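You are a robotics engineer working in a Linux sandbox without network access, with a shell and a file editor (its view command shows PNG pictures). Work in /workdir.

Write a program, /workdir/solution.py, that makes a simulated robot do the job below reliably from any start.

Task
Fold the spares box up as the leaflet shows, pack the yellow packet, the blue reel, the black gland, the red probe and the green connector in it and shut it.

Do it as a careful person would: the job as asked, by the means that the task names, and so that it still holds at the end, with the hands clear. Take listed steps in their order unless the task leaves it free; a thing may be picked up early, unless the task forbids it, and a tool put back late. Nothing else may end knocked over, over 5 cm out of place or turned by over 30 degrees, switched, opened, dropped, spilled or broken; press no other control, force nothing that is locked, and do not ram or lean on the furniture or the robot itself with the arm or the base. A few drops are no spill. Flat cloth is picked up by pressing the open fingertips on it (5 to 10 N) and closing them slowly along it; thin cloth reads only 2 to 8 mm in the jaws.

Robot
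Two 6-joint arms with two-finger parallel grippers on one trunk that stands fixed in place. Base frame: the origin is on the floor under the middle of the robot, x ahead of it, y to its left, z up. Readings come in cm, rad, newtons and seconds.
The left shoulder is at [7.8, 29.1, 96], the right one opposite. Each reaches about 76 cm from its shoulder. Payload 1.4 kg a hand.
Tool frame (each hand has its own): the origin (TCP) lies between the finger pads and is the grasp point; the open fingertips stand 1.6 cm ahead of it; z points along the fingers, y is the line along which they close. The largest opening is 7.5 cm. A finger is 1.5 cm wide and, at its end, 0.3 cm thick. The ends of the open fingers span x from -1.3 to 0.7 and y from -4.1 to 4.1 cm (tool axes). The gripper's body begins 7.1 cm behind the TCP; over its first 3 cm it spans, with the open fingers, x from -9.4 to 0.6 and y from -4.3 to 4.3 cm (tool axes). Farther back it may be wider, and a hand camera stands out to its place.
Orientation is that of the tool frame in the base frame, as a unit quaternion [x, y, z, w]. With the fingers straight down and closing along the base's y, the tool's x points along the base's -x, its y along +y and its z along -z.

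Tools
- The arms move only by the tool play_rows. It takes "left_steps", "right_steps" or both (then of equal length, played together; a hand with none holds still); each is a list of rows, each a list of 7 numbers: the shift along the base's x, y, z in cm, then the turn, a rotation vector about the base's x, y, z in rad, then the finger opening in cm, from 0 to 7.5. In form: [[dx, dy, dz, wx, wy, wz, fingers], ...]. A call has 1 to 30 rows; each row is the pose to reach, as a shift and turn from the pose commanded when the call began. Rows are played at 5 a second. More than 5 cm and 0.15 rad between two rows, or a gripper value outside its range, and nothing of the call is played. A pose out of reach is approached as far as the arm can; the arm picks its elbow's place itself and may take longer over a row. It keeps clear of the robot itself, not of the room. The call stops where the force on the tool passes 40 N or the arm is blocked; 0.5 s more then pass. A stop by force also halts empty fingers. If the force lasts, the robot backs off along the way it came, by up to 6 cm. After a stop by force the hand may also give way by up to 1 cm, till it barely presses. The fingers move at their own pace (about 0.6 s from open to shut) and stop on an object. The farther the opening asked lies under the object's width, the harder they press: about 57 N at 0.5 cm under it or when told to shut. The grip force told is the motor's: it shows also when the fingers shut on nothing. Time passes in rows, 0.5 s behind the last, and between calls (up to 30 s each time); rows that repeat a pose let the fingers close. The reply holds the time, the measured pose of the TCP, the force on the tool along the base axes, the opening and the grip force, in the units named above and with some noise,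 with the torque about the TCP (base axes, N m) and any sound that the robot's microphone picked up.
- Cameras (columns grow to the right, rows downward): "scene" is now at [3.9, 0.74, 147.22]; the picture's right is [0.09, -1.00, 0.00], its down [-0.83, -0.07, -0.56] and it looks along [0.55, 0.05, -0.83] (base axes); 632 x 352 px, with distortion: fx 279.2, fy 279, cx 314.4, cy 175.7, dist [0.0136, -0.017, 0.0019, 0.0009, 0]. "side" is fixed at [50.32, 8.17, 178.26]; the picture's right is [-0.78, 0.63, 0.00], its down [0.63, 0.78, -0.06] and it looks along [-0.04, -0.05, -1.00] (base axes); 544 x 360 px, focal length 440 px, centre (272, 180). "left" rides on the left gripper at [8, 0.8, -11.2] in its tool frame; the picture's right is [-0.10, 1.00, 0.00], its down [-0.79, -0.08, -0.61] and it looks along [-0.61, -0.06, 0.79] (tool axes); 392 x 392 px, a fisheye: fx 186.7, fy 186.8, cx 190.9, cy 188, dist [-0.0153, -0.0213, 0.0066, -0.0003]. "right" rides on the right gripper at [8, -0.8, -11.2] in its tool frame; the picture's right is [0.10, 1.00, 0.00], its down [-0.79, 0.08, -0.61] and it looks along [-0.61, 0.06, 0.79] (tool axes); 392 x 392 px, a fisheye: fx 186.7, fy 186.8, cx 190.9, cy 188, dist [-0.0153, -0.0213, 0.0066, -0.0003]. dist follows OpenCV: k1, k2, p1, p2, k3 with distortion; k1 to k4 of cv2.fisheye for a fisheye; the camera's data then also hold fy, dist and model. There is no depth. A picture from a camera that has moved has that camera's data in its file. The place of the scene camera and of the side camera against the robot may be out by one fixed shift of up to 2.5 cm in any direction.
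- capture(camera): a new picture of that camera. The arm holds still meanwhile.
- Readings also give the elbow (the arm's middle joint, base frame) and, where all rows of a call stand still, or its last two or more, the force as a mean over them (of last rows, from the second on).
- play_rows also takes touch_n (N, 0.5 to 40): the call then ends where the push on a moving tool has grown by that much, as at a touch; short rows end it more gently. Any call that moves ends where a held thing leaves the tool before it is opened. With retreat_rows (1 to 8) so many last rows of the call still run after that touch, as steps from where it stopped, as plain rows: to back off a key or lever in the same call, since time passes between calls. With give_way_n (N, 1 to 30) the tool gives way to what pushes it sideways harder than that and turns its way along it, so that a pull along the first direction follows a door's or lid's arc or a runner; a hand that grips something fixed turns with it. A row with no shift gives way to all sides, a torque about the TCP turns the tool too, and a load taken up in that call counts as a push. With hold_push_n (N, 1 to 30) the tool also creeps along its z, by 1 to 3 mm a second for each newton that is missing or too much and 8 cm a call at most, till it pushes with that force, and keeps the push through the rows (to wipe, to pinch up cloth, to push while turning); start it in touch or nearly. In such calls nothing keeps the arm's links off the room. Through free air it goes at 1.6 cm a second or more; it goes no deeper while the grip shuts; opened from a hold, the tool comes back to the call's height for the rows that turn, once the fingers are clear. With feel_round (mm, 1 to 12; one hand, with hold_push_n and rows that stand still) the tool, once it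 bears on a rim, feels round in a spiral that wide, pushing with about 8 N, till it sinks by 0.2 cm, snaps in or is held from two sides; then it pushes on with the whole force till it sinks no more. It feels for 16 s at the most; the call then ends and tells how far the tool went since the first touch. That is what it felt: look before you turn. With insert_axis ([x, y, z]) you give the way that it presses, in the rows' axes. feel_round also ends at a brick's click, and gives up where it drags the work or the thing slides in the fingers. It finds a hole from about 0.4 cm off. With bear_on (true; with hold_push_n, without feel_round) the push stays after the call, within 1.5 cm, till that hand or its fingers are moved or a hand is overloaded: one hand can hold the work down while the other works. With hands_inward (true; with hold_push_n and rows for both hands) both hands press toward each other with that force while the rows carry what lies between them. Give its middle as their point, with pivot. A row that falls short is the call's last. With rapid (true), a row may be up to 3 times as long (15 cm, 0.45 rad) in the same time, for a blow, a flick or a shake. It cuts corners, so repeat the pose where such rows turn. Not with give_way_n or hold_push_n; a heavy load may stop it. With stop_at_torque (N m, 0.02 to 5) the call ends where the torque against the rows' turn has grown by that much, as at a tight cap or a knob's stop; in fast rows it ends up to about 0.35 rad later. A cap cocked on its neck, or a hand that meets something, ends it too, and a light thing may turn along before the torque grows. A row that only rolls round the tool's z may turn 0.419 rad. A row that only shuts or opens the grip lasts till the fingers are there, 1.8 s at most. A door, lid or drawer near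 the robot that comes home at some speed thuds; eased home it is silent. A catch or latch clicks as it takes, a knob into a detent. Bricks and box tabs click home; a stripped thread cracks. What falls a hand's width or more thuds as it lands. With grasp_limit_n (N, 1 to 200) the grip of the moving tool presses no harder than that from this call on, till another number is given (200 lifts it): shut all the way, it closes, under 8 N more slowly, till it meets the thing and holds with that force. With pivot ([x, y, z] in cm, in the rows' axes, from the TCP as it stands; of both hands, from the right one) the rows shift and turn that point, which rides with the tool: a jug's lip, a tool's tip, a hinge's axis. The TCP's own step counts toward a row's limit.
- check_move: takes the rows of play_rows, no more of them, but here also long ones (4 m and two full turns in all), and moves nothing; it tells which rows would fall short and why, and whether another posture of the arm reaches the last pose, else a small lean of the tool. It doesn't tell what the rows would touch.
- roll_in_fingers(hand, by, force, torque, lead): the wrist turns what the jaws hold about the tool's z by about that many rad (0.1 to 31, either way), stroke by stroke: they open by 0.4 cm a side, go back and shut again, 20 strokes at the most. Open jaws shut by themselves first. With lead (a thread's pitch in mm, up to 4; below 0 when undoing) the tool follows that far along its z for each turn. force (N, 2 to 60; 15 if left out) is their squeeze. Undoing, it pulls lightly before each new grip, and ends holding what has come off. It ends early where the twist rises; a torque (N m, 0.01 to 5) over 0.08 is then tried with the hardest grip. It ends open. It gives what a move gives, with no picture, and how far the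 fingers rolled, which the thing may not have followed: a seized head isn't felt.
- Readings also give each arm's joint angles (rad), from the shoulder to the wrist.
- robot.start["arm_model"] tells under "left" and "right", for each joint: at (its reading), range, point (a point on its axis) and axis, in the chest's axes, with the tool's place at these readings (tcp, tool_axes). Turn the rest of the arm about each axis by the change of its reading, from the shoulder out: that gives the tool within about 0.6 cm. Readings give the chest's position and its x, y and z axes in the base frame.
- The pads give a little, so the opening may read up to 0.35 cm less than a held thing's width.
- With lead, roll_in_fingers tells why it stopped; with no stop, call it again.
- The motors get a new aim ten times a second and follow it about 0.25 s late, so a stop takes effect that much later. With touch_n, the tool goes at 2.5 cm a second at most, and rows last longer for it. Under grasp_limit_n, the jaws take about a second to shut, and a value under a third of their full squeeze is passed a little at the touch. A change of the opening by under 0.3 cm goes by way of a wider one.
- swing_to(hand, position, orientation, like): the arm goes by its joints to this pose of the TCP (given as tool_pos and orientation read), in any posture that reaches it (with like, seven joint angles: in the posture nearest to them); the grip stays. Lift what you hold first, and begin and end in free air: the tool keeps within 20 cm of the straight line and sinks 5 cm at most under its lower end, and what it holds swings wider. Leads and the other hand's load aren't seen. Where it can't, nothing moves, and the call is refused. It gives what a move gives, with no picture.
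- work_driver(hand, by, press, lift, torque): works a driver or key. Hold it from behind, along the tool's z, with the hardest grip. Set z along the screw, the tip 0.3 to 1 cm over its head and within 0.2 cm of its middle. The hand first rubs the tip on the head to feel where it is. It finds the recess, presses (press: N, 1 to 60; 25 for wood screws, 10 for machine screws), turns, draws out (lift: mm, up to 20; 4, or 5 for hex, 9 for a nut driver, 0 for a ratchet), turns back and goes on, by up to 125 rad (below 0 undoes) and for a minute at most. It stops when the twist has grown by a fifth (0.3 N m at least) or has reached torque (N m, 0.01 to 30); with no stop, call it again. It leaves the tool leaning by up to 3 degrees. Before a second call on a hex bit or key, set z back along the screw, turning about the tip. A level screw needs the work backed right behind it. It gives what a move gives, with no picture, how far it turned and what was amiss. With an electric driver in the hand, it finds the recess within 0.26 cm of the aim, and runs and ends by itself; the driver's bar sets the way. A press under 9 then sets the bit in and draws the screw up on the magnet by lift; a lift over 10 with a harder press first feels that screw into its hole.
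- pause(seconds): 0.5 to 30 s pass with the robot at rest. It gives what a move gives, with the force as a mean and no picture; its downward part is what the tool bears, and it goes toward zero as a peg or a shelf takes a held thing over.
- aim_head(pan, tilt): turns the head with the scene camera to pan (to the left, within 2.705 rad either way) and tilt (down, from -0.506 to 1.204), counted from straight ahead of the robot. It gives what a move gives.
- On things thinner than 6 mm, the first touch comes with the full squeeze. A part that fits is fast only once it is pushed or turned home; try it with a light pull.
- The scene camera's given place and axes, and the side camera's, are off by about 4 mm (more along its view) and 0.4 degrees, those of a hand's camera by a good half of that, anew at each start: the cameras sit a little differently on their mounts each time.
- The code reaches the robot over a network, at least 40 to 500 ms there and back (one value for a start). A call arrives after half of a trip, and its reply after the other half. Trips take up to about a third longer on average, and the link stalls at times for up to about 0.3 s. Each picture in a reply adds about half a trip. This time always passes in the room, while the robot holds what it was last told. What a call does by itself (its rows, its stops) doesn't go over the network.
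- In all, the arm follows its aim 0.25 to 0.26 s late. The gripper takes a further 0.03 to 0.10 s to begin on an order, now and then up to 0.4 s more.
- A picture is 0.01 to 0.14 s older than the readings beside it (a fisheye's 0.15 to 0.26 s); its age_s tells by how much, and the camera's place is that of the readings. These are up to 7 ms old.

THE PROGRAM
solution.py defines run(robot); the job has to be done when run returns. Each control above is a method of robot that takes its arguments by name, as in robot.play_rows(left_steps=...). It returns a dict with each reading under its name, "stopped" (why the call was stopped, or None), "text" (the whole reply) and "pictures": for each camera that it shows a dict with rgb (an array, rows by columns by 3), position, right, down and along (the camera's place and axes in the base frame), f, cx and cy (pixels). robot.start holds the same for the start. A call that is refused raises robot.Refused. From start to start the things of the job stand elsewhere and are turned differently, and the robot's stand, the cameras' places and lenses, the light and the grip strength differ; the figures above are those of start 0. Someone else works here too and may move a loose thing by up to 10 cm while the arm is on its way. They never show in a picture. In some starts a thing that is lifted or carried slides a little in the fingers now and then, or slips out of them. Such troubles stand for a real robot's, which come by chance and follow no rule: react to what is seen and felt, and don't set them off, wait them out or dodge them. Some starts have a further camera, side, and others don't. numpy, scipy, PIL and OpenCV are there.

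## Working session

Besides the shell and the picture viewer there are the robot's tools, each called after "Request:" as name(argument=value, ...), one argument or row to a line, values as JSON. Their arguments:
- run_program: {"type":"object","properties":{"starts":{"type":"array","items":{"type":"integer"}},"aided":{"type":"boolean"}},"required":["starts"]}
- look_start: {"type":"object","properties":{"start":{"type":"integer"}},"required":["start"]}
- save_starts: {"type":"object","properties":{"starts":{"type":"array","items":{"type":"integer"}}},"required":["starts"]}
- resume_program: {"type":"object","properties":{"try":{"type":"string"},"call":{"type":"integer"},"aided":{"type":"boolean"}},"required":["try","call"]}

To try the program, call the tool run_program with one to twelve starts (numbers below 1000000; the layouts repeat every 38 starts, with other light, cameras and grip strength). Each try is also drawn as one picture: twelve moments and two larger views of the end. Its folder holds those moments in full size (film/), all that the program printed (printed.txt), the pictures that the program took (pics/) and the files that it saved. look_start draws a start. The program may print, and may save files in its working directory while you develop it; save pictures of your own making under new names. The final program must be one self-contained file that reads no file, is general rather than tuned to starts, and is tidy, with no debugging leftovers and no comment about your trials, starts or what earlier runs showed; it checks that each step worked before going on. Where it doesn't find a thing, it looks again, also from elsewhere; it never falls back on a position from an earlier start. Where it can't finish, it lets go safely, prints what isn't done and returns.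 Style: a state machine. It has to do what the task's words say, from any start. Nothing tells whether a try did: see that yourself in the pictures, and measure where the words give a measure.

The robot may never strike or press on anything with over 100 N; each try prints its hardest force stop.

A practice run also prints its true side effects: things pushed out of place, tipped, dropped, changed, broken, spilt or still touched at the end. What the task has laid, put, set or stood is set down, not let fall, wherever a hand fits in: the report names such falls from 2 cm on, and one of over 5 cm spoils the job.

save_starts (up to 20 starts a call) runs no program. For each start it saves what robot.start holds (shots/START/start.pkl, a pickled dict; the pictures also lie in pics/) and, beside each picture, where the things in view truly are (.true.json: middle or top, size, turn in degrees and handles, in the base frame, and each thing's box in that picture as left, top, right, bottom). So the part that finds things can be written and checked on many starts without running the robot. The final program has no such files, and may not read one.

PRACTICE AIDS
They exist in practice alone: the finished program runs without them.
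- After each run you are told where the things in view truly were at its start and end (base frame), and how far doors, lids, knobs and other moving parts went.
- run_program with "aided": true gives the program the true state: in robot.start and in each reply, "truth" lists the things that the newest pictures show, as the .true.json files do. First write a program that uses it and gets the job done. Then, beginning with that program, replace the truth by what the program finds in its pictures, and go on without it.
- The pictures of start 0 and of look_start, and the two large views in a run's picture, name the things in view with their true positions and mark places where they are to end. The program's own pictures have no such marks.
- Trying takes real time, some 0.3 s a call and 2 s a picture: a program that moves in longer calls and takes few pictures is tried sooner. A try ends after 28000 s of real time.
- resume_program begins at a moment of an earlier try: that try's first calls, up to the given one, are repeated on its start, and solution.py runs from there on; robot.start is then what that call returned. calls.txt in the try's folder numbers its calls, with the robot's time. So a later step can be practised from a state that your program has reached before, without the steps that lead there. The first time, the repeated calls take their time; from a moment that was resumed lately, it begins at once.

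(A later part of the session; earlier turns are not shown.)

```bash
cd /workdir && cat p/1_geo.py p/2_arm.py
```

```text
"""Folds the spares box as its leaflet shows, packs five parts in it and shuts it.

Lengths are in cm, forces in N and angles in degrees (joints and rotation vectors in rad).
The box frame has its origin under the middle of the base, X toward the right side and Y toward the lid.
"""
import re
from collections import Counter
from dataclasses import dataclass, field, replace
from enum import Enum
from functools import partial
from itertools import product

import cv2
import numpy as np
from scipy.spatial import cKDTree
from scipy.spatial.transform import Rotation

TABLE = 72.0
CARD = 0.28


class Stopped(Exception):
    """A move was cut short: the hands have to back off and the step be judged anew."""


class Stuck(Exception):
    """A step cannot be done."""


# ------------------------------------------------------------------ geometry

X, Y, Z = np.eye(3)


def vec(*values):
    return np.array(values, float)


def norm(v):
    return np.linalg.norm(v, axis=-1)


def unit(v):
    return v / (norm(v)[..., None] + 1e-12)


def sind(angle):
    return np.sin(np.radians(angle))


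def cosd(angle):
    return np.cos(np.radians(angle))


def bearing(v):
    return np.degrees(np.arctan2(v[1], v[0]))


def wrap(angle):
    return (angle + 180) % 360 - 180


def rotation(vector):
    return cv2.Rodrigues(np.array(vector, float))[0]


def turn(axis, angle):
    return rotation(unit(axis) * np.radians(angle))


def rotvec(R):
    return Rotation.from_matrix(R).as_rotvec()


def pose(R=None, position=(0, 0, 0)):
    T = np.eye(4)
    T[:3, 3] = position
    if R is not None:
        T[:3, :3] = R
    return T


def table_pose(x, y, yaw):
    return pose(turn(Z, yaw), (x, y, TABLE))


def inverse(T):
    return pose(T[:3, :3].T, -T[:3, :3].T @ T[:3, 3])


def apply(T, points):
    return np.asarray(points, float) @ T[:3, :3].T + T[:3, 3]


def nudge(change):
    """The pose change made of a shift and a rotation vector."""
    return pose(rotation(change[3:6]), change[:3])


def difference(A, B):
    """The shift and the rotation vector from pose A to pose B."""
    return np.r_[B[:3, 3] - A[:3, 3], rotvec(B[:3, :3] @ A[:3, :3].T)]


def blend(A, B, share):
    change = difference(A, B) * share
    return pose(rotation(change[3:]) @ A[:3, :3], A[:3, 3] + change[:3])


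def tool_axes(along, closing):
    """The orientation with the fingers pointing along one direction and closing along the other."""
    z = unit(along)
    y = unit(closing - z * (closing @ z))
    return np.array([np.cross(y, z), y, z]).T


def facing(azimuth, tilt=0, lean=0):
    """Fingers down, camera behind them as seen along the azimuth; tilt lifts them forward, lean sideways."""
    return turn(Z, azimuth) @ turn(Y, -tilt) @ turn(X, lean) @ np.diag([-1.0, 1.0, -1.0])


# ------------------------------------------------------------------ arms

JOINT_LOW = vec(-2.583, -1.536, 0.035, -1.536, 0.035, -2.059)
JOINT_HIGH = vec(1.2, 2.059, 3.054, 1.536, 3.107, 2.059)
SERVO_STIFFNESS = vec(80, 80, 80, 10, 10, 10)                    # N m per rad
JOINT_FLEX = np.radians([0.15, 0.04, 0.06, 0.48, 0.48, 0.48])    # rad per N m, unseen by the motors
WIDE = 7.5
TIP = vec(0.15, 0, 1.58)


def lattice(xs, ys, zs):
    return np.array(list(product(xs, ys, zs)), float)


# The hand above its fingers, as centres of small balls in the tool frame.
HAND = np.vstack([lattice((-8.4, -6.4, -4.4, -2.4, -0.4), (-3.5, -1.2, 1.2, 3.5), (-8, -10)),
                  lattice((-6.4, -2.4), (-2, 2), (-12, -14.5, -17, -19.5)),
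                  lattice((7.5, 9), (-1, 1), (-11, -13)), lattice((0, 2.5, 5), (0,), (-14,)),
                  lattice((-5, -7), (0,), (-5.5,))])
HAND_AND_FINGERS = np.vstack([HAND, lattice((-0.3,), (0,), (1, -1, -3, -5)), lattice((-2.5,), (0,), (-2.5, -5))])


def finger_section(back):
    """The corners of the shut fingers that far behind their tips, from TIP."""
    half = np.interp(back, (0, 1.58, 3.58, 7.1), (0.3, 0.7, 1.3, 2.3))
    slant = np.interp(back, (0, 1.58, 4.1, 5.8, 7.1), (-0.4, -2, -4, -6, -9.5))
    return lattice((0.7, slant), (half, -half), (TIP[2] - back,)) - TIP


FINGERS = np.vstack([finger_section(back) for back in np.arange(0, 7.1, 0.2)])


@dataclass
class Way:
    """A waypoint: the true tool pose, the opening and the force to exert at a point of the tool."""
    pose: np.ndarray
    gap: float = None
    push: np.ndarray = field(default_factory=lambda: np.zeros(3))
    at: np.ndarray = field(default_factory=TIP.copy)

    @classmethod
    def to(cls, point, R, gap=None, push=(0, 0, 0), at=TIP):
        return cls(pose(R, point - R @ at), gap, np.array(push, float), at)

    def moved(self, shift, gap=None):
        """The same waypoint, shifted and without force."""
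        return Way(pose(None, shift) @ self.pose, self.gap if gap is None else gap, at=self.at)

    @property
    def point(self):
        return apply(self.pose, self.at)


class Chain:
    """The kinematics of one arm as its motors see it."""

    def __init__(self, model, side):
        moving = [0, 1, 3, 4, 5, 6]
        chest = pose(None, (0, 0, 96))
        u, _, vt = np.linalg.svd(np.array(model['tool_axes']).T)
        self.side = side
        self.shoulder = vec(6, 30 * side, 96)
        self.zero = np.array(model['at'])[moving]
        self.points = apply(chest, np.array(model['point'])[moving])
        self.axes = unit(np.array(model['axis'])[moving])
        self.tool = chest @ pose(u @ vt, model['tcp'])

    def forward(self, q):
        """The tool pose and each joint's place and axis."""
        T, points, axes = np.eye(4), [], []
        for point, axis, angle in zip(self.points, self.axes, q - self.zero):
            points.append(apply(T, point))
            axes.append(T[:3, :3] @ axis)
            R = rotation(axis * angle)
            T = T @ pose(R, point - R @ point)
        return T @ self.tool, np.array(points), np.array(axes)

    def backward(self, T):
        """The joint angles for tool poses, and how much reach is left over."""
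        x, y, z, p = (T[..., :3, k] for k in range(4))
        wrist = p - 16.63 * z - 4.4 * x - self.shoulder
        azimuth = np.arctan2(wrist[..., 1], wrist[..., 0])
        c, s = np.cos(azimuth), np.sin(azimuth)
        pitch = np.arctan2(-z[..., 2], z[..., 0] * c + z[..., 1] * s)
        pitch = np.where(pitch < -np.pi / 2, pitch + 2 * np.pi, pitch)
        out = np.hypot(wrist[..., 0], wrist[..., 1]) - 2 - 7.4 * np.cos(pitch)
        up = wrist[..., 2] + 7.4 * np.sin(pitch)
        upper, fore, span = 26.4, 25.22, np.hypot(out, up)
        bend = np.arccos(np.clip((span ** 2 - upper ** 2 - fore ** 2) / (2 * upper * fore), -1, 1))
        shoulder = np.pi / 2 - np.arctan2(up, out) - np.arctan2(fore * np.sin(bend), upper + fore * np.cos(bend))
        elbow = bend + 0.2402
        yaw = np.arcsin(np.clip(z[..., 1] * c - z[..., 0] * s, -1, 1))
        normal = np.stack([np.sin(pitch) * c, np.sin(pitch) * s, np.cos(pitch)], -1)
        roll = np.arctan2((y * normal).sum(-1), -(x * normal).sum(-1))
        q = np.stack([-self.side * azimuth, shoulder, elbow, pitch + np.pi / 2 - shoulder - elbow,
                      np.pi / 2 + self.side * yaw, -self.side * roll], -1)
        from_trunk = np.hypot(np.maximum(0, (out + 2) * c - 9), np.maximum(0, up + 8)) - 4.5
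        return q, np.min([upper + fore - span, from_trunk, 15 * np.minimum(q - JOINT_LOW, JOINT_HIGH - q).min(-1)], 0)

    def torques(self, q, loads):
        """The joint torques in N m from loads given as (link, point, force)."""
        _, points, axes = self.forward(q)
        return sum((axes * np.cross(point - points, force)).sum(1) * (np.arange(6) <= link)
                   for link, point, force in loads) / 100

    def flex(self, q, push, at):
        """How far the links bend under their weight and under a push of the tool."""
        T, points, _ = self.forward(q)
        return JOINT_FLEX * self.torques(q, [(1, points[1:3].mean(0), -14.7 * Z), (2, points[2:4].mean(0), -9.8 * Z),
                                             (3, points[4], -7.8 * Z), (5, apply(T, (-3, 0, -10)), -8.8 * Z),
                                             (5, apply(T, at), -push)])

    def displaced(self, T, q, change):
        return self.forward(q + change)[0] @ inverse(self.forward(q)[0]) @ T


class Arm:
    """One arm, moved in true poses: its calibration, its give and its friction are made up for here."""

    # The likely size of its errors: six joint offsets, the camera's mount, the shoulder's place and tilt.
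    ERRORS = np.r_[np.radians([1, 1, 1, 2.5, 2.5, 2.5]), 0.3, 0.3, 0.4, np.radians([0.3] * 3), [1.5] * 3,
                   np.radians([1, 1])]

    def __init__(self, rig, name, side):
        self.rig, self.name, self.side = rig, name, side
        self.chain = Chain(rig.readings['arm_model'][name], side)
        self.set_errors(np.zeros(len(self.ERRORS)))
        self.trim = np.zeros(6)
        self.command, self.opening = self.reading(), min(WIDE, self.gap)
        self.adrift = True      # the commanded pose is only roughly known
        self.other = None

    def set_errors(self, errors):
        shoulder = pose(None, self.chain.shoulder)
        self.offsets, self.mount = errors[:6], nudge(errors[6:12])
        self.base = shoulder @ nudge(np.r_[errors[12:], 0]) @ inverse(shoulder)

    def read(self, what):
        return self.rig.readings[f'{self.name}_{what}']

    @property
    def gap(self):
        return self.read('finger_gap')

    def reading(self):
        return pose(Rotation.from_quat(self.read('orientation')).as_matrix(), self.read('tool_pos'))

    def pose(self, push=np.zeros(3), reading=None):
        """Where the tool truly is."""
        T = self.reading() if reading is None else reading
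        q = self.chain.backward(T)[0]
        return self.base @ self.chain.displaced(T, q, self.offsets + self.chain.flex(q, push, TIP))

    def joints(self, T):
        return self.chain.backward(inverse(self.base) @ T)[0]

    def aim(self, way):
        """The pose to command so that the tool comes to the waypoint and pushes as asked."""
        T, q = inverse(self.base) @ way.pose, self.joints(way.pose)
        load = self.chain.torques(q, [(5, apply(T, way.at), way.push)])
        change = self.trim - self.offsets - self.chain.flex(q, way.push, way.at) + load / SERVO_STIFFNESS
        return self.chain.displaced(T, q, change)

    def margin(self, ways):
        """The least room left by reach, joint ranges, the robot's body, table, leaflet and the other hand."""
        poses = np.array([way.pose for way in ways])
        margin = self.chain.backward(inverse(self.base) @ poses)[1].min()
        if margin < -1:
            return margin
        margin = min(margin, self.chain.backward(np.array([self.aim(way) for way in ways]))[1].min())
        hand = np.vstack([apply(T, HAND) for T in poses])
        x, y, z = hand.T
        margin = min(margin, np.maximum(x - 17.5, z - 91).min(), z.min() - TABLE - 1.5,
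                     (np.interp(y, *self.rig.horizon) + 0.2 * (z - TABLE) - x).min())
        mine = np.vstack([apply(T, HAND_AND_FINGERS) for T in poses])
        return min(margin, norm(mine[:, None] - apply(self.other.pose(), HAND_AND_FINGERS)).min() - 2.5)

    def choose(self, plan, options, enough=1.5):
        """The first option whose waypoints leave enough room, or else the one that leaves most."""
        self.trim = np.zeros(6)
        best, most = None, -np.inf
        for option in options:
            margin = self.margin(plan(*option))
            if margin > most:
                best, most = option, margin
            if most >= enough:
                break
        return best, most

    def plan(self, plan, options, enough=1.5):
        return plan(*self.choose(plan, options, enough)[0])

    def go(self, *ways, **options):
        return self.rig.move({self: ways}, **options)

    def grip(self, gap, **options):
        """Moves only the fingers."""
        return self.rig.move({self: [Way(None, gap)]}, **options)

    def settle(self, way):
        """Goes to a waypoint in free air and trims away what friction leaves."""
        self.go(way, hold=1)
        for _ in range(4):
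            T = self.pose()
            if norm(apply(T, way.at) - way.point) < 0.15 and norm(difference(T, way.pose)[3:]) < 0.02:
                break
            self.trim = np.clip(self.trim + 0.8 * (self.joints(way.pose) - self.joints(T)), -0.04, 0.04)
            self.go(way, hold=1)

    def press(self, way):
        """Sets the fingertips down at the waypoint and leaves them pushing."""
        self.travel(way.moved(8 * Z))
        self.settle(way.moved(0.8 * Z))
        self.go(way.moved(-0.5 * Z), way, step=0.4, hold=1, grasp_limit_n=200)

    def rise(self, gap=None):
        self.trim = np.zeros(6)
        way = Way(self.pose())
        self.go(way.moved(0.8 * Z, gap), way.moved(4 * Z - 4 * way.pose[:3, 2]))

    def resync(self):
        """Makes the commanded pose known again; for free air."""
        self.command = T = self.reading()
        try:
            self.rig.take(self.rig.robot.swing_to(
                hand=self.name, position=T[:3, 3].tolist(), like=self.read('joint angles'),
                orientation=Rotation.from_matrix(T[:3, :3]).as_quat().tolist()))
            self.adrift = False
        except self.rig.robot.Refused:
            pass

    def aloft(self, T, height):
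        """The pose lifted to the height and tilted as far as it takes to stay in reach."""
        T = pose(None, Z * max(0, height - apply(T, TIP)[2])) @ T
        for _ in range(14):
            if self.chain.backward(inverse(self.base) @ T)[1] > 1.2:
                break
            outward = unit((T[:3, 3] - self.chain.shoulder) * (1, 1, 0))
            T = pose(rotation(np.cross(outward, Z) * 0.05) @ T[:3, :3], T[:3, 3])
        return T

    def route(self, way, height):
        """Waypoints up, across by the joints and down to the goal."""
        self.trim = np.zeros(6)
        start, end = self.aloft(self.pose(), height), self.aloft(way.pose, height)
        first, last = self.joints(start), self.joints(end)
        shares = np.linspace(0, 1, int(np.abs(last - first).max() / 0.25) + 2)[1:-1]
        between = [self.aloft(self.base @ self.chain.forward(first + (last - first) * share)[0], height)
                   for share in shares]
        return [Way(T) for T in (start, *between)] + [Way(end, way.gap), way]

    def travel(self, way, height=None):
        self.rig.travel({self: way}, height)


class Rig:
    """The robot: its readings, its two arms and its cameras."""

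    def __init__(self, robot):
        self.robot, self.readings = robot, dict(robot.start)
        self.arms = self.left, self.right = Arm(self, 'left', 1), Arm(self, 'right', -1)
        self.left.other, self.right.other = self.right, self.left
        self.head = np.eye(4)
        self.headroom = TABLE + 12      # fingertips at this height pass over all that is on the table
        self.horizon = [0], [np.inf]    # for each y, the x at which the leaflet stands
        self.clicks = 0

    def take(self, reply):
        self.readings.update(reply)
        self.clicks += reply.get('heard', '').count('click')
        return reply

    def pause(self, seconds):
        self.take(self.robot.pause(seconds=seconds))

    def view(self, arm=None):
        """A new picture from a hand's camera, or else from the head's."""
        camera = arm.name if arm else 'scene'
        view = View(self.take(self.robot.capture(camera=camera))['pictures'][camera], arm)
        view.pose = self.camera_pose(view)
        return view

    def camera_pose(self, view):
        if view.arm is None:
            return view.nominal @ self.head
        return view.arm.pose(reading=view.reading) @ view.arm.mount @ inverse(view.reading) @ view.nominal

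    def travel(self, goals, height=None):
        routes = {}
        for arm, way in goals.items():
            routes[arm] = arm.route(way, height or self.headroom)
            if arm.adrift:
                arm.go(routes[arm][0], hold=1)
                arm.resync()
        self.move(routes, step=4)

    @staticmethod
    def rows(paths, step, ramp):
        """Cuts paths into rows short enough to be played: the waypoint's number and each arm's pose and opening."""
        rows, now = [], {arm: (arm.command, arm.opening) for arm in paths}
        for number in range(max(len(path) for path in paths.values())):
            goal, count = {}, 1
            for arm, path in paths.items():
                way, (T, gap) = path[min(number, len(path) - 1)], now[arm]
                goal[arm] = (T if way.pose is None else arm.aim(way), gap if way.gap is None else way.gap)
                change = difference(T, goal[arm][0])
                count = max(count, norm(change[:3]) / step, norm(change[3:]) / 0.135,
                            ramp * abs(goal[arm][1] - gap) / 0.9)
            for share in np.linspace(0, 1, int(np.ceil(count)) + 1)[1:]:
                row = {}
                for arm in paths:
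                    gap = now[arm][1] + (goal[arm][1] - now[arm][1]) * (share if ramp else 1)
                    last = rows[-1][1][arm][1] if rows else arm.opening
                    # A very small change of the opening would go by way of a wider one.
                    row[arm] = (blend(now[arm][0], goal[arm][0], share), last if abs(gap - last) < 0.33 else gap)
                rows.append((number, row))
            now = goal
        return rows

    def move(self, paths, step=3.0, hold=0, ramp=False, **options):
        """Plays the arms' paths together. Returns the number of the waypoint at which a held thing
        left the fingers, or None; raises Stopped when a hand ran into something."""
        rows = self.rows(paths, step, ramp)
        rows += rows[-1:] * hold
        for start in range(0, len(rows), 30):
            part = rows[start:start + 30]
            steps = {f'{arm.name}_steps': [[*difference(arm.command, row[arm][0]).tolist(),
                                            float(np.clip(row[arm][1], 0, WIDE))] for _, row in part] for arm in paths}
            reply = self.take(self.robot.play_rows(**steps, **options))
            for arm in paths:
                arm.command, arm.opening = part[-1][1][arm]
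                arm.adrift |= any('reach' in key for key in reply)
            if reply['stopped']:
                found = re.search(r'row (\d+)', reply['stopped'])
                number, row = part[min(int(found.group(1)), len(part)) - 1 if found else -1]
                for arm in self.arms:
                    arm.command, arm.adrift = arm.reading(), True
                    arm.opening = row[arm][1] if arm in row else arm.opening
                if 'left the tool' in reply['stopped']:
                    return number
                raise Stopped(reply['stopped'])
        return None
```

```bash
cd /workdir && cat p/3_box.py p/4_see.py p/5_cal.py p/6_bench.py
```

```text
# ------------------------------------------------------------------ the box

@dataclass(frozen=True)
class Panel:
    """A part of the blank as it lies flat: the middle of its hinge, the way it extends and its outline."""
    name: str
    parent: str
    hinge: tuple
    out: tuple
    length: float
    outline: tuple


def panels():
    def across(name, parent, start, length, *half):
        outline = half + tuple((-x, y) for x, y in reversed(half))
        return Panel(name, parent, (0, start, CARD / 2), (0, np.sign(start), 0), length, outline)

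    def beside(name, parent, hinge, out, length, *outline):
        return Panel(f'{side} {name}', parent, (sx * hinge[0], hinge[1], CARD / 2), (sx * out[0], out[1], 0), length,
                     tuple((sx * x, y) for x, y in outline))

    yield across('base', None, -7.15, 0, (9.15, -7.15), (9.15, 7.15))
    yield across('front wall', 'base', -7.15, 5.13, (9.2, -12.28), (9.2, -7.15))
    yield across('wall top', 'front wall', -12.28, 5.57, (8.85, -12.93), (8.85, -12.28))
    yield across('inner wall', 'wall top', -12.93, 4.92, (3.3, -17.85), (3.6, -18.15), (6.6, -18.15), (6.9, -17.85),
                 (8.55, -17.85), (8.85, -12.93))
    yield across('back wall', 'base', 7.15, 5.12, (9.2, 7.15), (9.2, 12.27))
    yield across('lid', 'back wall', 12.27, 13.3, (8.68, 12.27), (8.68, 25.57))
    yield across('flap', 'lid', 25.57, 4.33, (8.15, 25.57), (7, 29.9))
    for side, sx in (('left', -1), ('right', 1)):
        yield beside('side', 'base', (9.15, 0), (1, 0), 5.1, (9.15, -6.83), (14.25, -6.83), (14.25, 6.83), (9.15, 6.83))
        for end, sy in (('front', -1), ('back', 1)):
            yield beside(f'{end} ear', f'{side} side', (11.8, 6.83 * sy), (0, sy), 5.92, (9.6, 6.83 * sy),
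                         (14.05, 6.83 * sy), (14.05, 10.95 * sy), (13.1, 12.75 * sy), (9.6, 12.75 * sy))
        yield beside('wing', 'lid', (8.68, 20.5), (1, 0), 4.27, (8.68, 13.15), (9.7, 13.35), (10.5, 13.9), (11.5, 15.1),
                     (12.95, 17.7), (12.95, 23.3), (8.68, 24.85))


PANELS = {panel.name: panel for panel in panels()}
HINGES = list(PANELS)[1:]


@dataclass
class Edges:
    """Points on the panels' outlines, each with the directions along the edge, out of the panel and off its face."""
    panel: np.ndarray
    point: np.ndarray
    along: np.ndarray
    outward: np.ndarray
    normal: np.ndarray
    cut: np.ndarray     # a free edge, not a hinge

    def __getitem__(self, which):
        return Edges(*(values[which] for values in vars(self).values()))


def flat_edges(spacing=0.55):
    rows = []
    for number, panel in enumerate(PANELS.values()):
        corners = np.array([(x, y, CARD / 2) for x, y in panel.outline])
        sense = np.sign(np.cross(corners, np.roll(corners, -1, 0))[:, 2].sum())
        for start, end in zip(corners, np.roll(corners, -1, 0)):
            count, along = int(norm(end - start) / spacing), unit(end - start)
            outward = sense * np.cross(along, Z)
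            for share in (np.arange(count) + 0.5) / max(count, 1):
                point = start + (end - start) * share
                beyond = tuple(point[:2] + 0.1 * outward[:2])
                cut = all(cv2.pointPolygonTest(np.float32(other.outline), beyond, False) < 0 for other in PANELS.values())
                rows.append((number, point, along, outward, Z, cut))
    return Edges(*map(np.array, zip(*rows)))


EDGES = flat_edges()


class Box:
    """Where the box stands and how far each hinge is folded."""

    def __init__(self, T, angles=None):
        self.pose = T
        self.angles = dict.fromkeys(HINGES, 0.0) | (angles or {})

    def changed(self, T=None, angles=None):
        return Box(self.pose if T is None else T, self.angles | (angles or {}))

    def panel_poses(self):
        poses = {'base': self.pose}
        for name in HINGES:
            panel = PANELS[name]
            R = rotation(vec(panel.out[1], -panel.out[0], 0) * np.radians(self.angles[name]))
            poses[name] = poses[panel.parent] @ pose(R, panel.hinge - R @ panel.hinge)
        return np.array(list(poses.values()))

    def place(self, edges):
        """The flat blank's edges where they are now."""
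        T = self.panel_poses()[edges.panel]
        point, along, outward, normal = (np.einsum('nij,nj->ni', T[:, :3, :3], v)
                                         for v in (edges.point, edges.along, edges.outward, edges.normal))
        return Edges(edges.panel, point + T[:, :3, 3], along, outward, normal, edges.cut)

    def way(self, point, R, gap=None, push=(0, 0, 0), at=TIP):
        """A waypoint given in the box frame."""
        axes = self.pose[:3, :3]
        return Way.to(apply(self.pose, point), axes @ R, gap, axes @ push, at)


# ------------------------------------------------------------------ seeing

class View:
    """A picture with its camera. Colours are taken against the table's, which has no pinkness in any shade."""

    def __init__(self, picture, arm):
        u, _, vt = np.linalg.svd(np.array([picture['right'], picture['down'], picture['along']], float).T)
        self.arm, self.reading = arm, arm.reading() if arm else None
        self.pose = self.nominal = pose(u @ vt, picture['position'])
        self.focal, self.centre = vec(picture['f'], picture.get('fy', picture['f'])), vec(picture['cx'], picture['cy'])
        self.fisheye, self.distortion = picture.get('model') == 'fisheye', picture.get('dist', np.zeros(5))
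        self.rgb = cv2.GaussianBlur(picture['rgb'].astype(np.float32), (0, 0), 0.6)
        red, green, blue = np.log(cv2.blur(self.rgb, (5, 5)) + 1).transpose(2, 0, 1)
        greenness = (green - (red + blue) / 2) * (green > 4.4)
        table = greenness > min(0.1, np.percentile(greenness, 97) - 0.04)
        self.colour = self.rgb / np.median(self.rgb[table], 0)
        self.light = self.colour.mean(2)
        self.pink = self.colour @ np.float32([0.5, -1, 0.5])
        self.table = ((np.abs(self.pink) < 0.05 * self.light) & (self.light > 0.55) &
                      (np.abs(self.colour[..., 0] - self.colour[..., 2]) < 0.14 * self.light))

    def pixels(self, points):
        """The picture coordinates of points in the camera's frame."""
        k, (x, y, z) = self.distortion, np.moveaxis(points, -1, 0)
        if self.fisheye:
            radius = np.hypot(x, y) + 1e-9
            angle = np.arctan2(radius, z)
            scale = angle * np.polyval([k[3], k[2], k[1], k[0], 1], np.minimum(angle ** 2, 2)) / radius
            x, y = x * scale, y * scale
        else:
            x, y = x / np.maximum(z, 1), y / np.maximum(z, 1)
            square = np.minimum(x * x + y * y, 3)
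            scale = np.polyval([k[4], k[1], k[0], 1], square)
            x, y = (x * scale + 2 * k[2] * x * y + k[3] * (square + 2 * x * x),
                    y * scale + 2 * k[3] * x * y + k[2] * (square + 2 * y * y))
        return np.stack([x, y], -1) * self.focal + self.centre

    def project(self, points, T=None):
        T = self.pose if T is None else T
        return self.pixels((points - T[:3, 3]) @ T[:3, :3])


def sample(image, pixels):
    """The image's values at these picture coordinates, and zero outside it."""
    grid = np.float32(pixels - 0.5).reshape(-1, pixels.shape[-2], 2)
    values = cv2.remap(image, grid, None, cv2.INTER_LINEAR, borderMode=cv2.BORDER_CONSTANT)
    return values.reshape(pixels.shape[:-1] + image.shape[2:])


def box_mask(view, box):
    """Where the box is expected in the picture."""
    mask = np.zeros(view.light.shape, np.uint8)
    pixels = view.project(box.place(EDGES).point)
    for number in range(len(PANELS)):
        cv2.fillPoly(mask, [np.int32((pixels[EDGES.panel == number] - 0.5) * 16)], 255, cv2.LINE_8, 4)
    return mask


def crossings(view, edges):
    """The edges' pixels, and the directions in the picture that lead across them and off their panels."""
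    pixels = view.project(edges.point)
    along = unit(view.project(edges.point + 0.05 * edges.along) - pixels)
    across = along[:, ::-1] * (1, -1)
    outward = view.project(edges.point + 0.05 * edges.outward) - pixels
    return pixels, across * np.sign((outward * across).sum(1))[:, None]


@dataclass
class Outline:
    """Where a picture shows the box against the table: the edges, and the lines they were found on."""
    view: View
    edges: Edges
    across: np.ndarray
    found: np.ndarray
    expected: int

    def misfit(self, box, camera=None):
        pixels = self.view.project(box.place(self.edges).point, camera)
        return ((pixels - self.found) * self.across).sum(1)


def find_outline(view, box, reach):
    """Looks for the box's outline up to that many pixels from where it is expected."""
    edges = box.place(EDGES)
    pixels, across = crossings(view, edges)
    face = np.sign(((view.project(edges.point + 0.05 * edges.normal) - pixels) * across).sum(1))[:, None] * CARD / 2
    pixels = view.project(edges.point + face * edges.normal)
    line = pixels[:, None] + across[:, None] * vec(2, 3.5, 5)[:, None]
    free = (sample(box_mask(view, box), line).max(1) < 100) & (sample(view.light, line).min(1) > 0.5)
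    edges, pixels, across = replace(EDGES, point=EDGES.point + face * Z)[free], pixels[free], across[free]
    if not free.any():
        return Outline(view, edges, across, pixels, 0)
    offsets = np.arange(-reach - 3, reach + 3.01, 0.25)
    line = pixels[:, None] + across[:, None] * offsets[:, None]
    pink, light, offsets = sample(view.pink, line), sample(view.light, line), offsets[12:-12]
    inner, outer = np.s_[:, :-24], np.s_[:, 24:]
    border = ((pink[inner] > 0.06 * light[inner]) & (light[inner] > 0.6) &
              (np.abs(pink[outer]) < 0.04 * light[outer]) & (light[outer] > 0.55))
    step = border * np.maximum(pink[:, 8:-16] - pink[:, 16:-8], 0)
    best = (step * np.exp(-0.5 * (offsets / reach) ** 2)).argmax(1)
    peak = step[np.arange(len(best)), best]
    weight = np.maximum(step - peak[:, None] / 2, 0) * (np.abs(offsets - offsets[best][:, None]) < 2.1)
    found = pixels + across * ((weight @ offsets) / (weight.sum(1) + 1e-9))[:, None]
    good = (peak > 0.02) & (best > 0) & (best < len(offsets) - 1)
    return Outline(view, edges[good], across[good], found[good], int(free.sum()))


def slopes(function, x, scales):
    """A function's values and their derivatives."""
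    values = function(x)
    steps = np.diag(scales * 1e-3)
    return values, np.array([(function(x + step) - values) / step.sum() for step in steps]).T


def improve(misfit, x, scales, tolerance, rounds=3):
    """Robust least squares for small parameters of about the given scales; misfits beyond the tolerance count less."""
    values, jacobian = slopes(misfit, x, scales)
    change = np.zeros(len(x))
    for left in range(rounds, 0, -1):
        weight = 1 / (1 + ((values + jacobian @ change) / (tolerance * left)) ** 2) / tolerance ** 2
        change = -np.linalg.solve(jacobian.T @ (jacobian * weight[:, None]) + np.diag(scales ** -2),
                                  jacobian.T @ (weight * values) + x / scales ** 2)
    return x + change


PLAN_CELL = 0.5
PLAN = np.stack(np.broadcast_arrays(np.arange(5, 95, PLAN_CELL)[:, None], np.arange(-80, 75, PLAN_CELL), TABLE), -1)


def search_box(view, box, turns, within=np.inf):
    """The box moved to where its shape fits the picture best, tried at these turns."""
    pixels = view.project(PLAN)
    light, pink = sample(view.light, pixels), sample(view.pink, pixels)
    card = np.float32((pink > 0.06 * light) & (light > 1.1)) - np.float32((np.abs(pink) < 0.04 * light) & (light > 0.55))
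    shape = np.float32(sample(box_mask(view, box), pixels) > 127)
    middle = (box.pose[:3, 3] - PLAN[0, 0])[1::-1] / PLAN_CELL
    half, best = 72, (-np.inf, box)
    card = np.pad(card, half)
    allowed = norm(PLAN - box.pose[:3, 3]) < within
    for angle in turns:
        warp = cv2.getRotationMatrix2D(tuple(middle), angle, 1)
        warp[:, 2] += half - middle
        inside = cv2.warpAffine(shape, warp, (2 * half + 1,) * 2)
        template = 3 * inside - 2 * cv2.dilate(inside, np.ones((9, 9)))
        score = np.where(allowed, cv2.matchTemplate(card, template, cv2.TM_CCORR), -np.inf)
        if score.max() > best[0]:
            place = PLAN.reshape(-1, 3)[score.argmax()]
            best = score.max(), box.changed(pose(turn(Z, angle) @ box.pose[:3, :3], place))
    return best[1]


def fit_box(views, box, hinges=(), reaches=(9, 5, 3)):
    """Fits the box's place and these hinges to its outline. Also tells how many edge points agree, and what share."""
    scales = np.r_[3, 3, 8, np.full(len(hinges), 3.0)]

    def changed(x):
        return box.changed(box.pose @ pose(turn(Z, x[2]), (x[0], x[1], 0)),
                           {name: box.angles[name] + change for name, change in zip(hinges, x[3:])})

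    x = np.zeros(len(scales))
    for reach in reaches:
        outlines = [find_outline(view, changed(x), reach * (1.5 if view.arm else 1)) for view in views]

        def misfit(x):
            return np.concatenate([outline.misfit(changed(x)) for outline in outlines])

        x = improve(misfit, x, scales, max(0.8, reach / 4))
    agreeing = (np.abs(misfit(x)) < 1.2).sum()
    return changed(x), agreeing, agreeing / max(1, sum(outline.expected for outline in outlines))


# ------------------------------------------------------------------ calibration

class Calibration:
    """The errors of arms and cameras, found from pictures of the flat blank and from touching it."""

    HEAD_ERRORS = np.r_[1.5, 1.5, 1.5, np.radians([0.4] * 3)]

    def __init__(self, rig, box):
        self.rig, self.first_guess, self.box = rig, box, box
        self.scales = np.r_[3, 3, 2, 1, 1, 1, self.HEAD_ERRORS, Arm.ERRORS, Arm.ERRORS]
        self.errors = np.zeros(len(self.scales))
        self.outlines, self.touches = [], []

    def add_view(self, view):
        """Moves the view's camera until the blank's outline fits, and keeps that outline."""
        box, scales = self.box, np.r_[2, 2, 2, np.radians([4] * 3)]
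        view.pose = box.pose @ inverse(search_box(view, box, np.arange(-9, 10, 3), 9).pose) @ view.pose
        for reach in (14, 8, 4, 3):
            outline = find_outline(view, box, reach)
            if len(outline.found) < 50:
                return False

            def camera(x):
                return box.pose @ nudge(x) @ inverse(box.pose) @ view.pose

            view.pose = camera(improve(lambda x: outline.misfit(box, camera(x)), np.zeros(6), scales, reach / 4))
        good = np.abs(outline.misfit(box)) < 1.2
        if good.sum() < 70 or good.mean() < 0.8:
            return False
        self.outlines.append(Outline(view, outline.edges[good], outline.across[good], outline.found[good], good.sum()))
        return True

    def add_touch(self, arm, push):
        self.touches.append((arm, arm.reading(), push))

    def misfits(self, errors):
        """Adopts the errors. Returns what they leave unexplained of each outline and touch."""
        place, blur, head, left, right = np.split(errors, (3, 6, 12, 12 + len(Arm.ERRORS)))
        self.box = self.first_guess.changed(self.first_guess.pose @ pose(turn(Z, place[2]), (*place[:2], 0)))
        self.rig.head = nudge(head)
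        self.rig.left.set_errors(left)
        self.rig.right.set_errors(right)
        cameras = [None, *self.rig.arms]
        return ([outline.misfit(self.box, self.rig.camera_pose(outline.view)) + blur[cameras.index(outline.view.arm)]
                 for outline in self.outlines] +
                [100 * (apply(arm.pose(push, reading), TIP)[2:] - TABLE - CARD) for arm, reading, push in self.touches])

    def solve(self, rounds=1):
        for _ in range(rounds):
            self.errors = improve(lambda x: np.concatenate(self.misfits(x)), self.errors, self.scales, 5, 5)
        return [np.sqrt(np.mean(misfit ** 2)) for misfit in self.misfits(self.errors)][:len(self.outlines)]

    def finish(self):
        """Solves without the pictures that disagree with the others. Tells whether enough are left."""
        while max(misfits := self.solve(2)) > 2:
            del self.outlines[np.argmax(misfits)]
        counts = Counter(outline.view.arm for outline in self.outlines)
        return counts[None] > 0 and min(counts[arm] for arm in self.rig.arms) >= 6


# ------------------------------------------------------------------ the bench

@dataclass(frozen=True)
class Part:
    """A thing to pack: its length, width and height, and its place in the box (X counted toward the robot)."""
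    name: str
    size: tuple
    slot: tuple
    round: bool = False


PARTS = (Part('yellow packet', (5.6, 3.4, 2.0), (-3.6, -2.4)), Part('blue reel', (5.2, 5.2, 1.8), (-3.0, 3.0), True),
         Part('black gland', (4.2, 2.6, 2.3), (4.0, 3.9)), Part('red probe', (6.6, 2.3, 2.0), (3.7, -2.9)),
         Part('green connector', (4.7, 1.5, 2.1), (3.8, 0.4)))

CAMERA = vec(8, 0, -11.2)           # a hand's camera in the tool frame
SIGHT = unit(vec(-0.14, 0, 1))      # the middle of what it sees past the fingers


def looking(eye, target, azimuth):
    """The waypoint that has the hand's camera at the eye and the target in sight."""
    R, sight = facing(azimuth), unit(target - eye)
    R = turn(np.cross(R @ SIGHT, sight), np.degrees(np.arccos(R @ SIGHT @ sight))) @ R
    return Way.to(eye, R, WIDE, at=CAMERA)


class Bench:
    """What is known of the table, the box and the parts, and the looking that finds it out."""

    # For the left arm: where its camera is put for calibration, and which way it faces.
    STATIONS = ((28, 20, 104, -20), (34, 32, 100, -75), (26, 2, 103, 0), (44, 26, 102, -110), (30, 0, 101, 25),
                (39, 12, 103, -60), (22, 26, 98, -45), (40, 14, 106, 40), (28, -2, 101, -30), (40, 22, 101, -10),
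                (34, 10, 98, -95), (24, 12, 96, 20))

    def __init__(self, rig):
        self.rig = rig
        self.box = None
        self.places = {}    # each part's pose on the table, with X along its length
        self.room = self.front_edge = self.left_edge = self.leaflet = None

    @property
    def sense(self):
        """1 if the box has its lid to the robot's right and its right side toward the robot, else -1."""
        return -np.sign(self.box.pose[0, 0])

    def overview(self):
        """A picture from the head with the arms out of the way."""
        self.rig.travel({arm: Way.to(vec(36, 33 * arm.side, 107), facing(0, 35)) for arm in self.rig.arms})
        return self.rig.view()

    def find_blank(self):
        for pan in (0, 0.4, -0.4):
            self.rig.take(self.rig.robot.aim_head(pan=pan, tilt=1.0))
            view = self.overview()
            box, _, share = fit_box([view], search_box(view, Box(table_pose(45, 0, 0)), np.arange(0, 360, 4)))
            if share > 0.55:
                self.box = box
                self.map_table(view)
                return view
        raise Stuck('the flat box is not to be seen')

    def map_table(self, view):
        """Finds the table's edges, the leaflet's foot and how much free room there is round each spot."""
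        pixels = view.project(PLAN)
        blank = cv2.dilate(sample(box_mask(view, self.box), pixels), np.ones((5, 5))) > 127
        bare = cv2.morphologyEx(sample(np.uint8(view.table) * 255, pixels), cv2.MORPH_OPEN, np.ones((3, 3))) > 127
        free = cv2.morphologyEx(np.uint8(bare | blank), cv2.MORPH_CLOSE, np.ones((3, 3)))
        labels = cv2.connectedComponents(free, connectivity=4)[1]
        free = labels == np.bincount(labels[blank]).argmax()
        self.room = cv2.distanceTransform(np.uint8(np.pad(free, 1)), cv2.DIST_L2, 5)[1:-1, 1:-1] * PLAN_CELL
        x, y = PLAN[..., 0], PLAN[..., 1]
        ahead = np.abs(y[0]) < 32
        self.front_edge = np.percentile(np.where(free, x, 99).min(0)[ahead], 60)
        self.left_edge = np.median(np.where(free, y, -99).max(1)[np.abs(x[:, 0] - self.front_edge - 20) < 15])
        far = np.where(free & ahead, x, 0).max(0)
        far = np.where((far > 50) & (y[0] < self.left_edge - 3), far, 99)
        self.rig.horizon = y[0], -cv2.dilate(-far, np.ones((7, 1))).ravel()
        self.leaflet = np.percentile(far[np.abs(y[0]) < 22], 20)

    def calibrate(self, overview):
        """Tells whether the arms and cameras could be calibrated on the flat blank."""
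        rig, calibration = self.rig, Calibration(self.rig, self.box)
        calibration.add_view(overview)
        for arm in rig.arms:
            for number, (x, y, z, azimuth) in enumerate(self.STATIONS):
                way = looking(vec(x, y * arm.side, z), apply(self.box.pose, (0, 6, 0)), azimuth * arm.side)
                if arm.margin([way]) > 0.7:
                    arm.travel(way)
                    arm.go(way, hold=1)
                    if calibration.add_view(rig.view(arm)) and number < 3:
                        calibration.solve()
            overview = self.overview()
            calibration.add_view(overview)
        if not calibration.finish():
            return False
        for arm in rig.arms:
            def plan(y, tilt):
                point = apply(calibration.box.pose, (0, y, CARD))
                return [Way.to(point, facing(bearing(point - arm.chain.shoulder), tilt), 0, -14 * Z)]

            way, = arm.plan(plan, product(vec(-4, -14, 8, 20) * arm.side * self.sense, (10, 25, 40)), 2)
            arm.press(way)
            calibration.add_touch(arm, way.push)
            arm.rise()
            self.overview()
        calibration.solve(2)
        self.box = calibration.box
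        overview.pose = rig.camera_pose(overview)
        self.map_table(overview)
        return True

    def watch(self):
        """Pictures of the box from the head and from both its ends."""
        goals = {}
        for arm in self.rig.arms:
            middle = apply(self.box.pose, (0, 4, 0))
            point = vec(np.clip(middle[0] - 6, 30, 38), np.clip(middle[1], -10, 10) + 26 * arm.side, 92)
            goals[arm] = Way.to(point, facing(-80 * arm.side, 35))
        self.rig.travel(goals)
        return [self.rig.view(arm) for arm in (None, *self.rig.arms)]

    def look(self, *hinges):
        """Measures anew where the box stands and how far these hinges are folded."""
        views = self.watch()
        self.box = self.measure(views, self.box, hinges)
```

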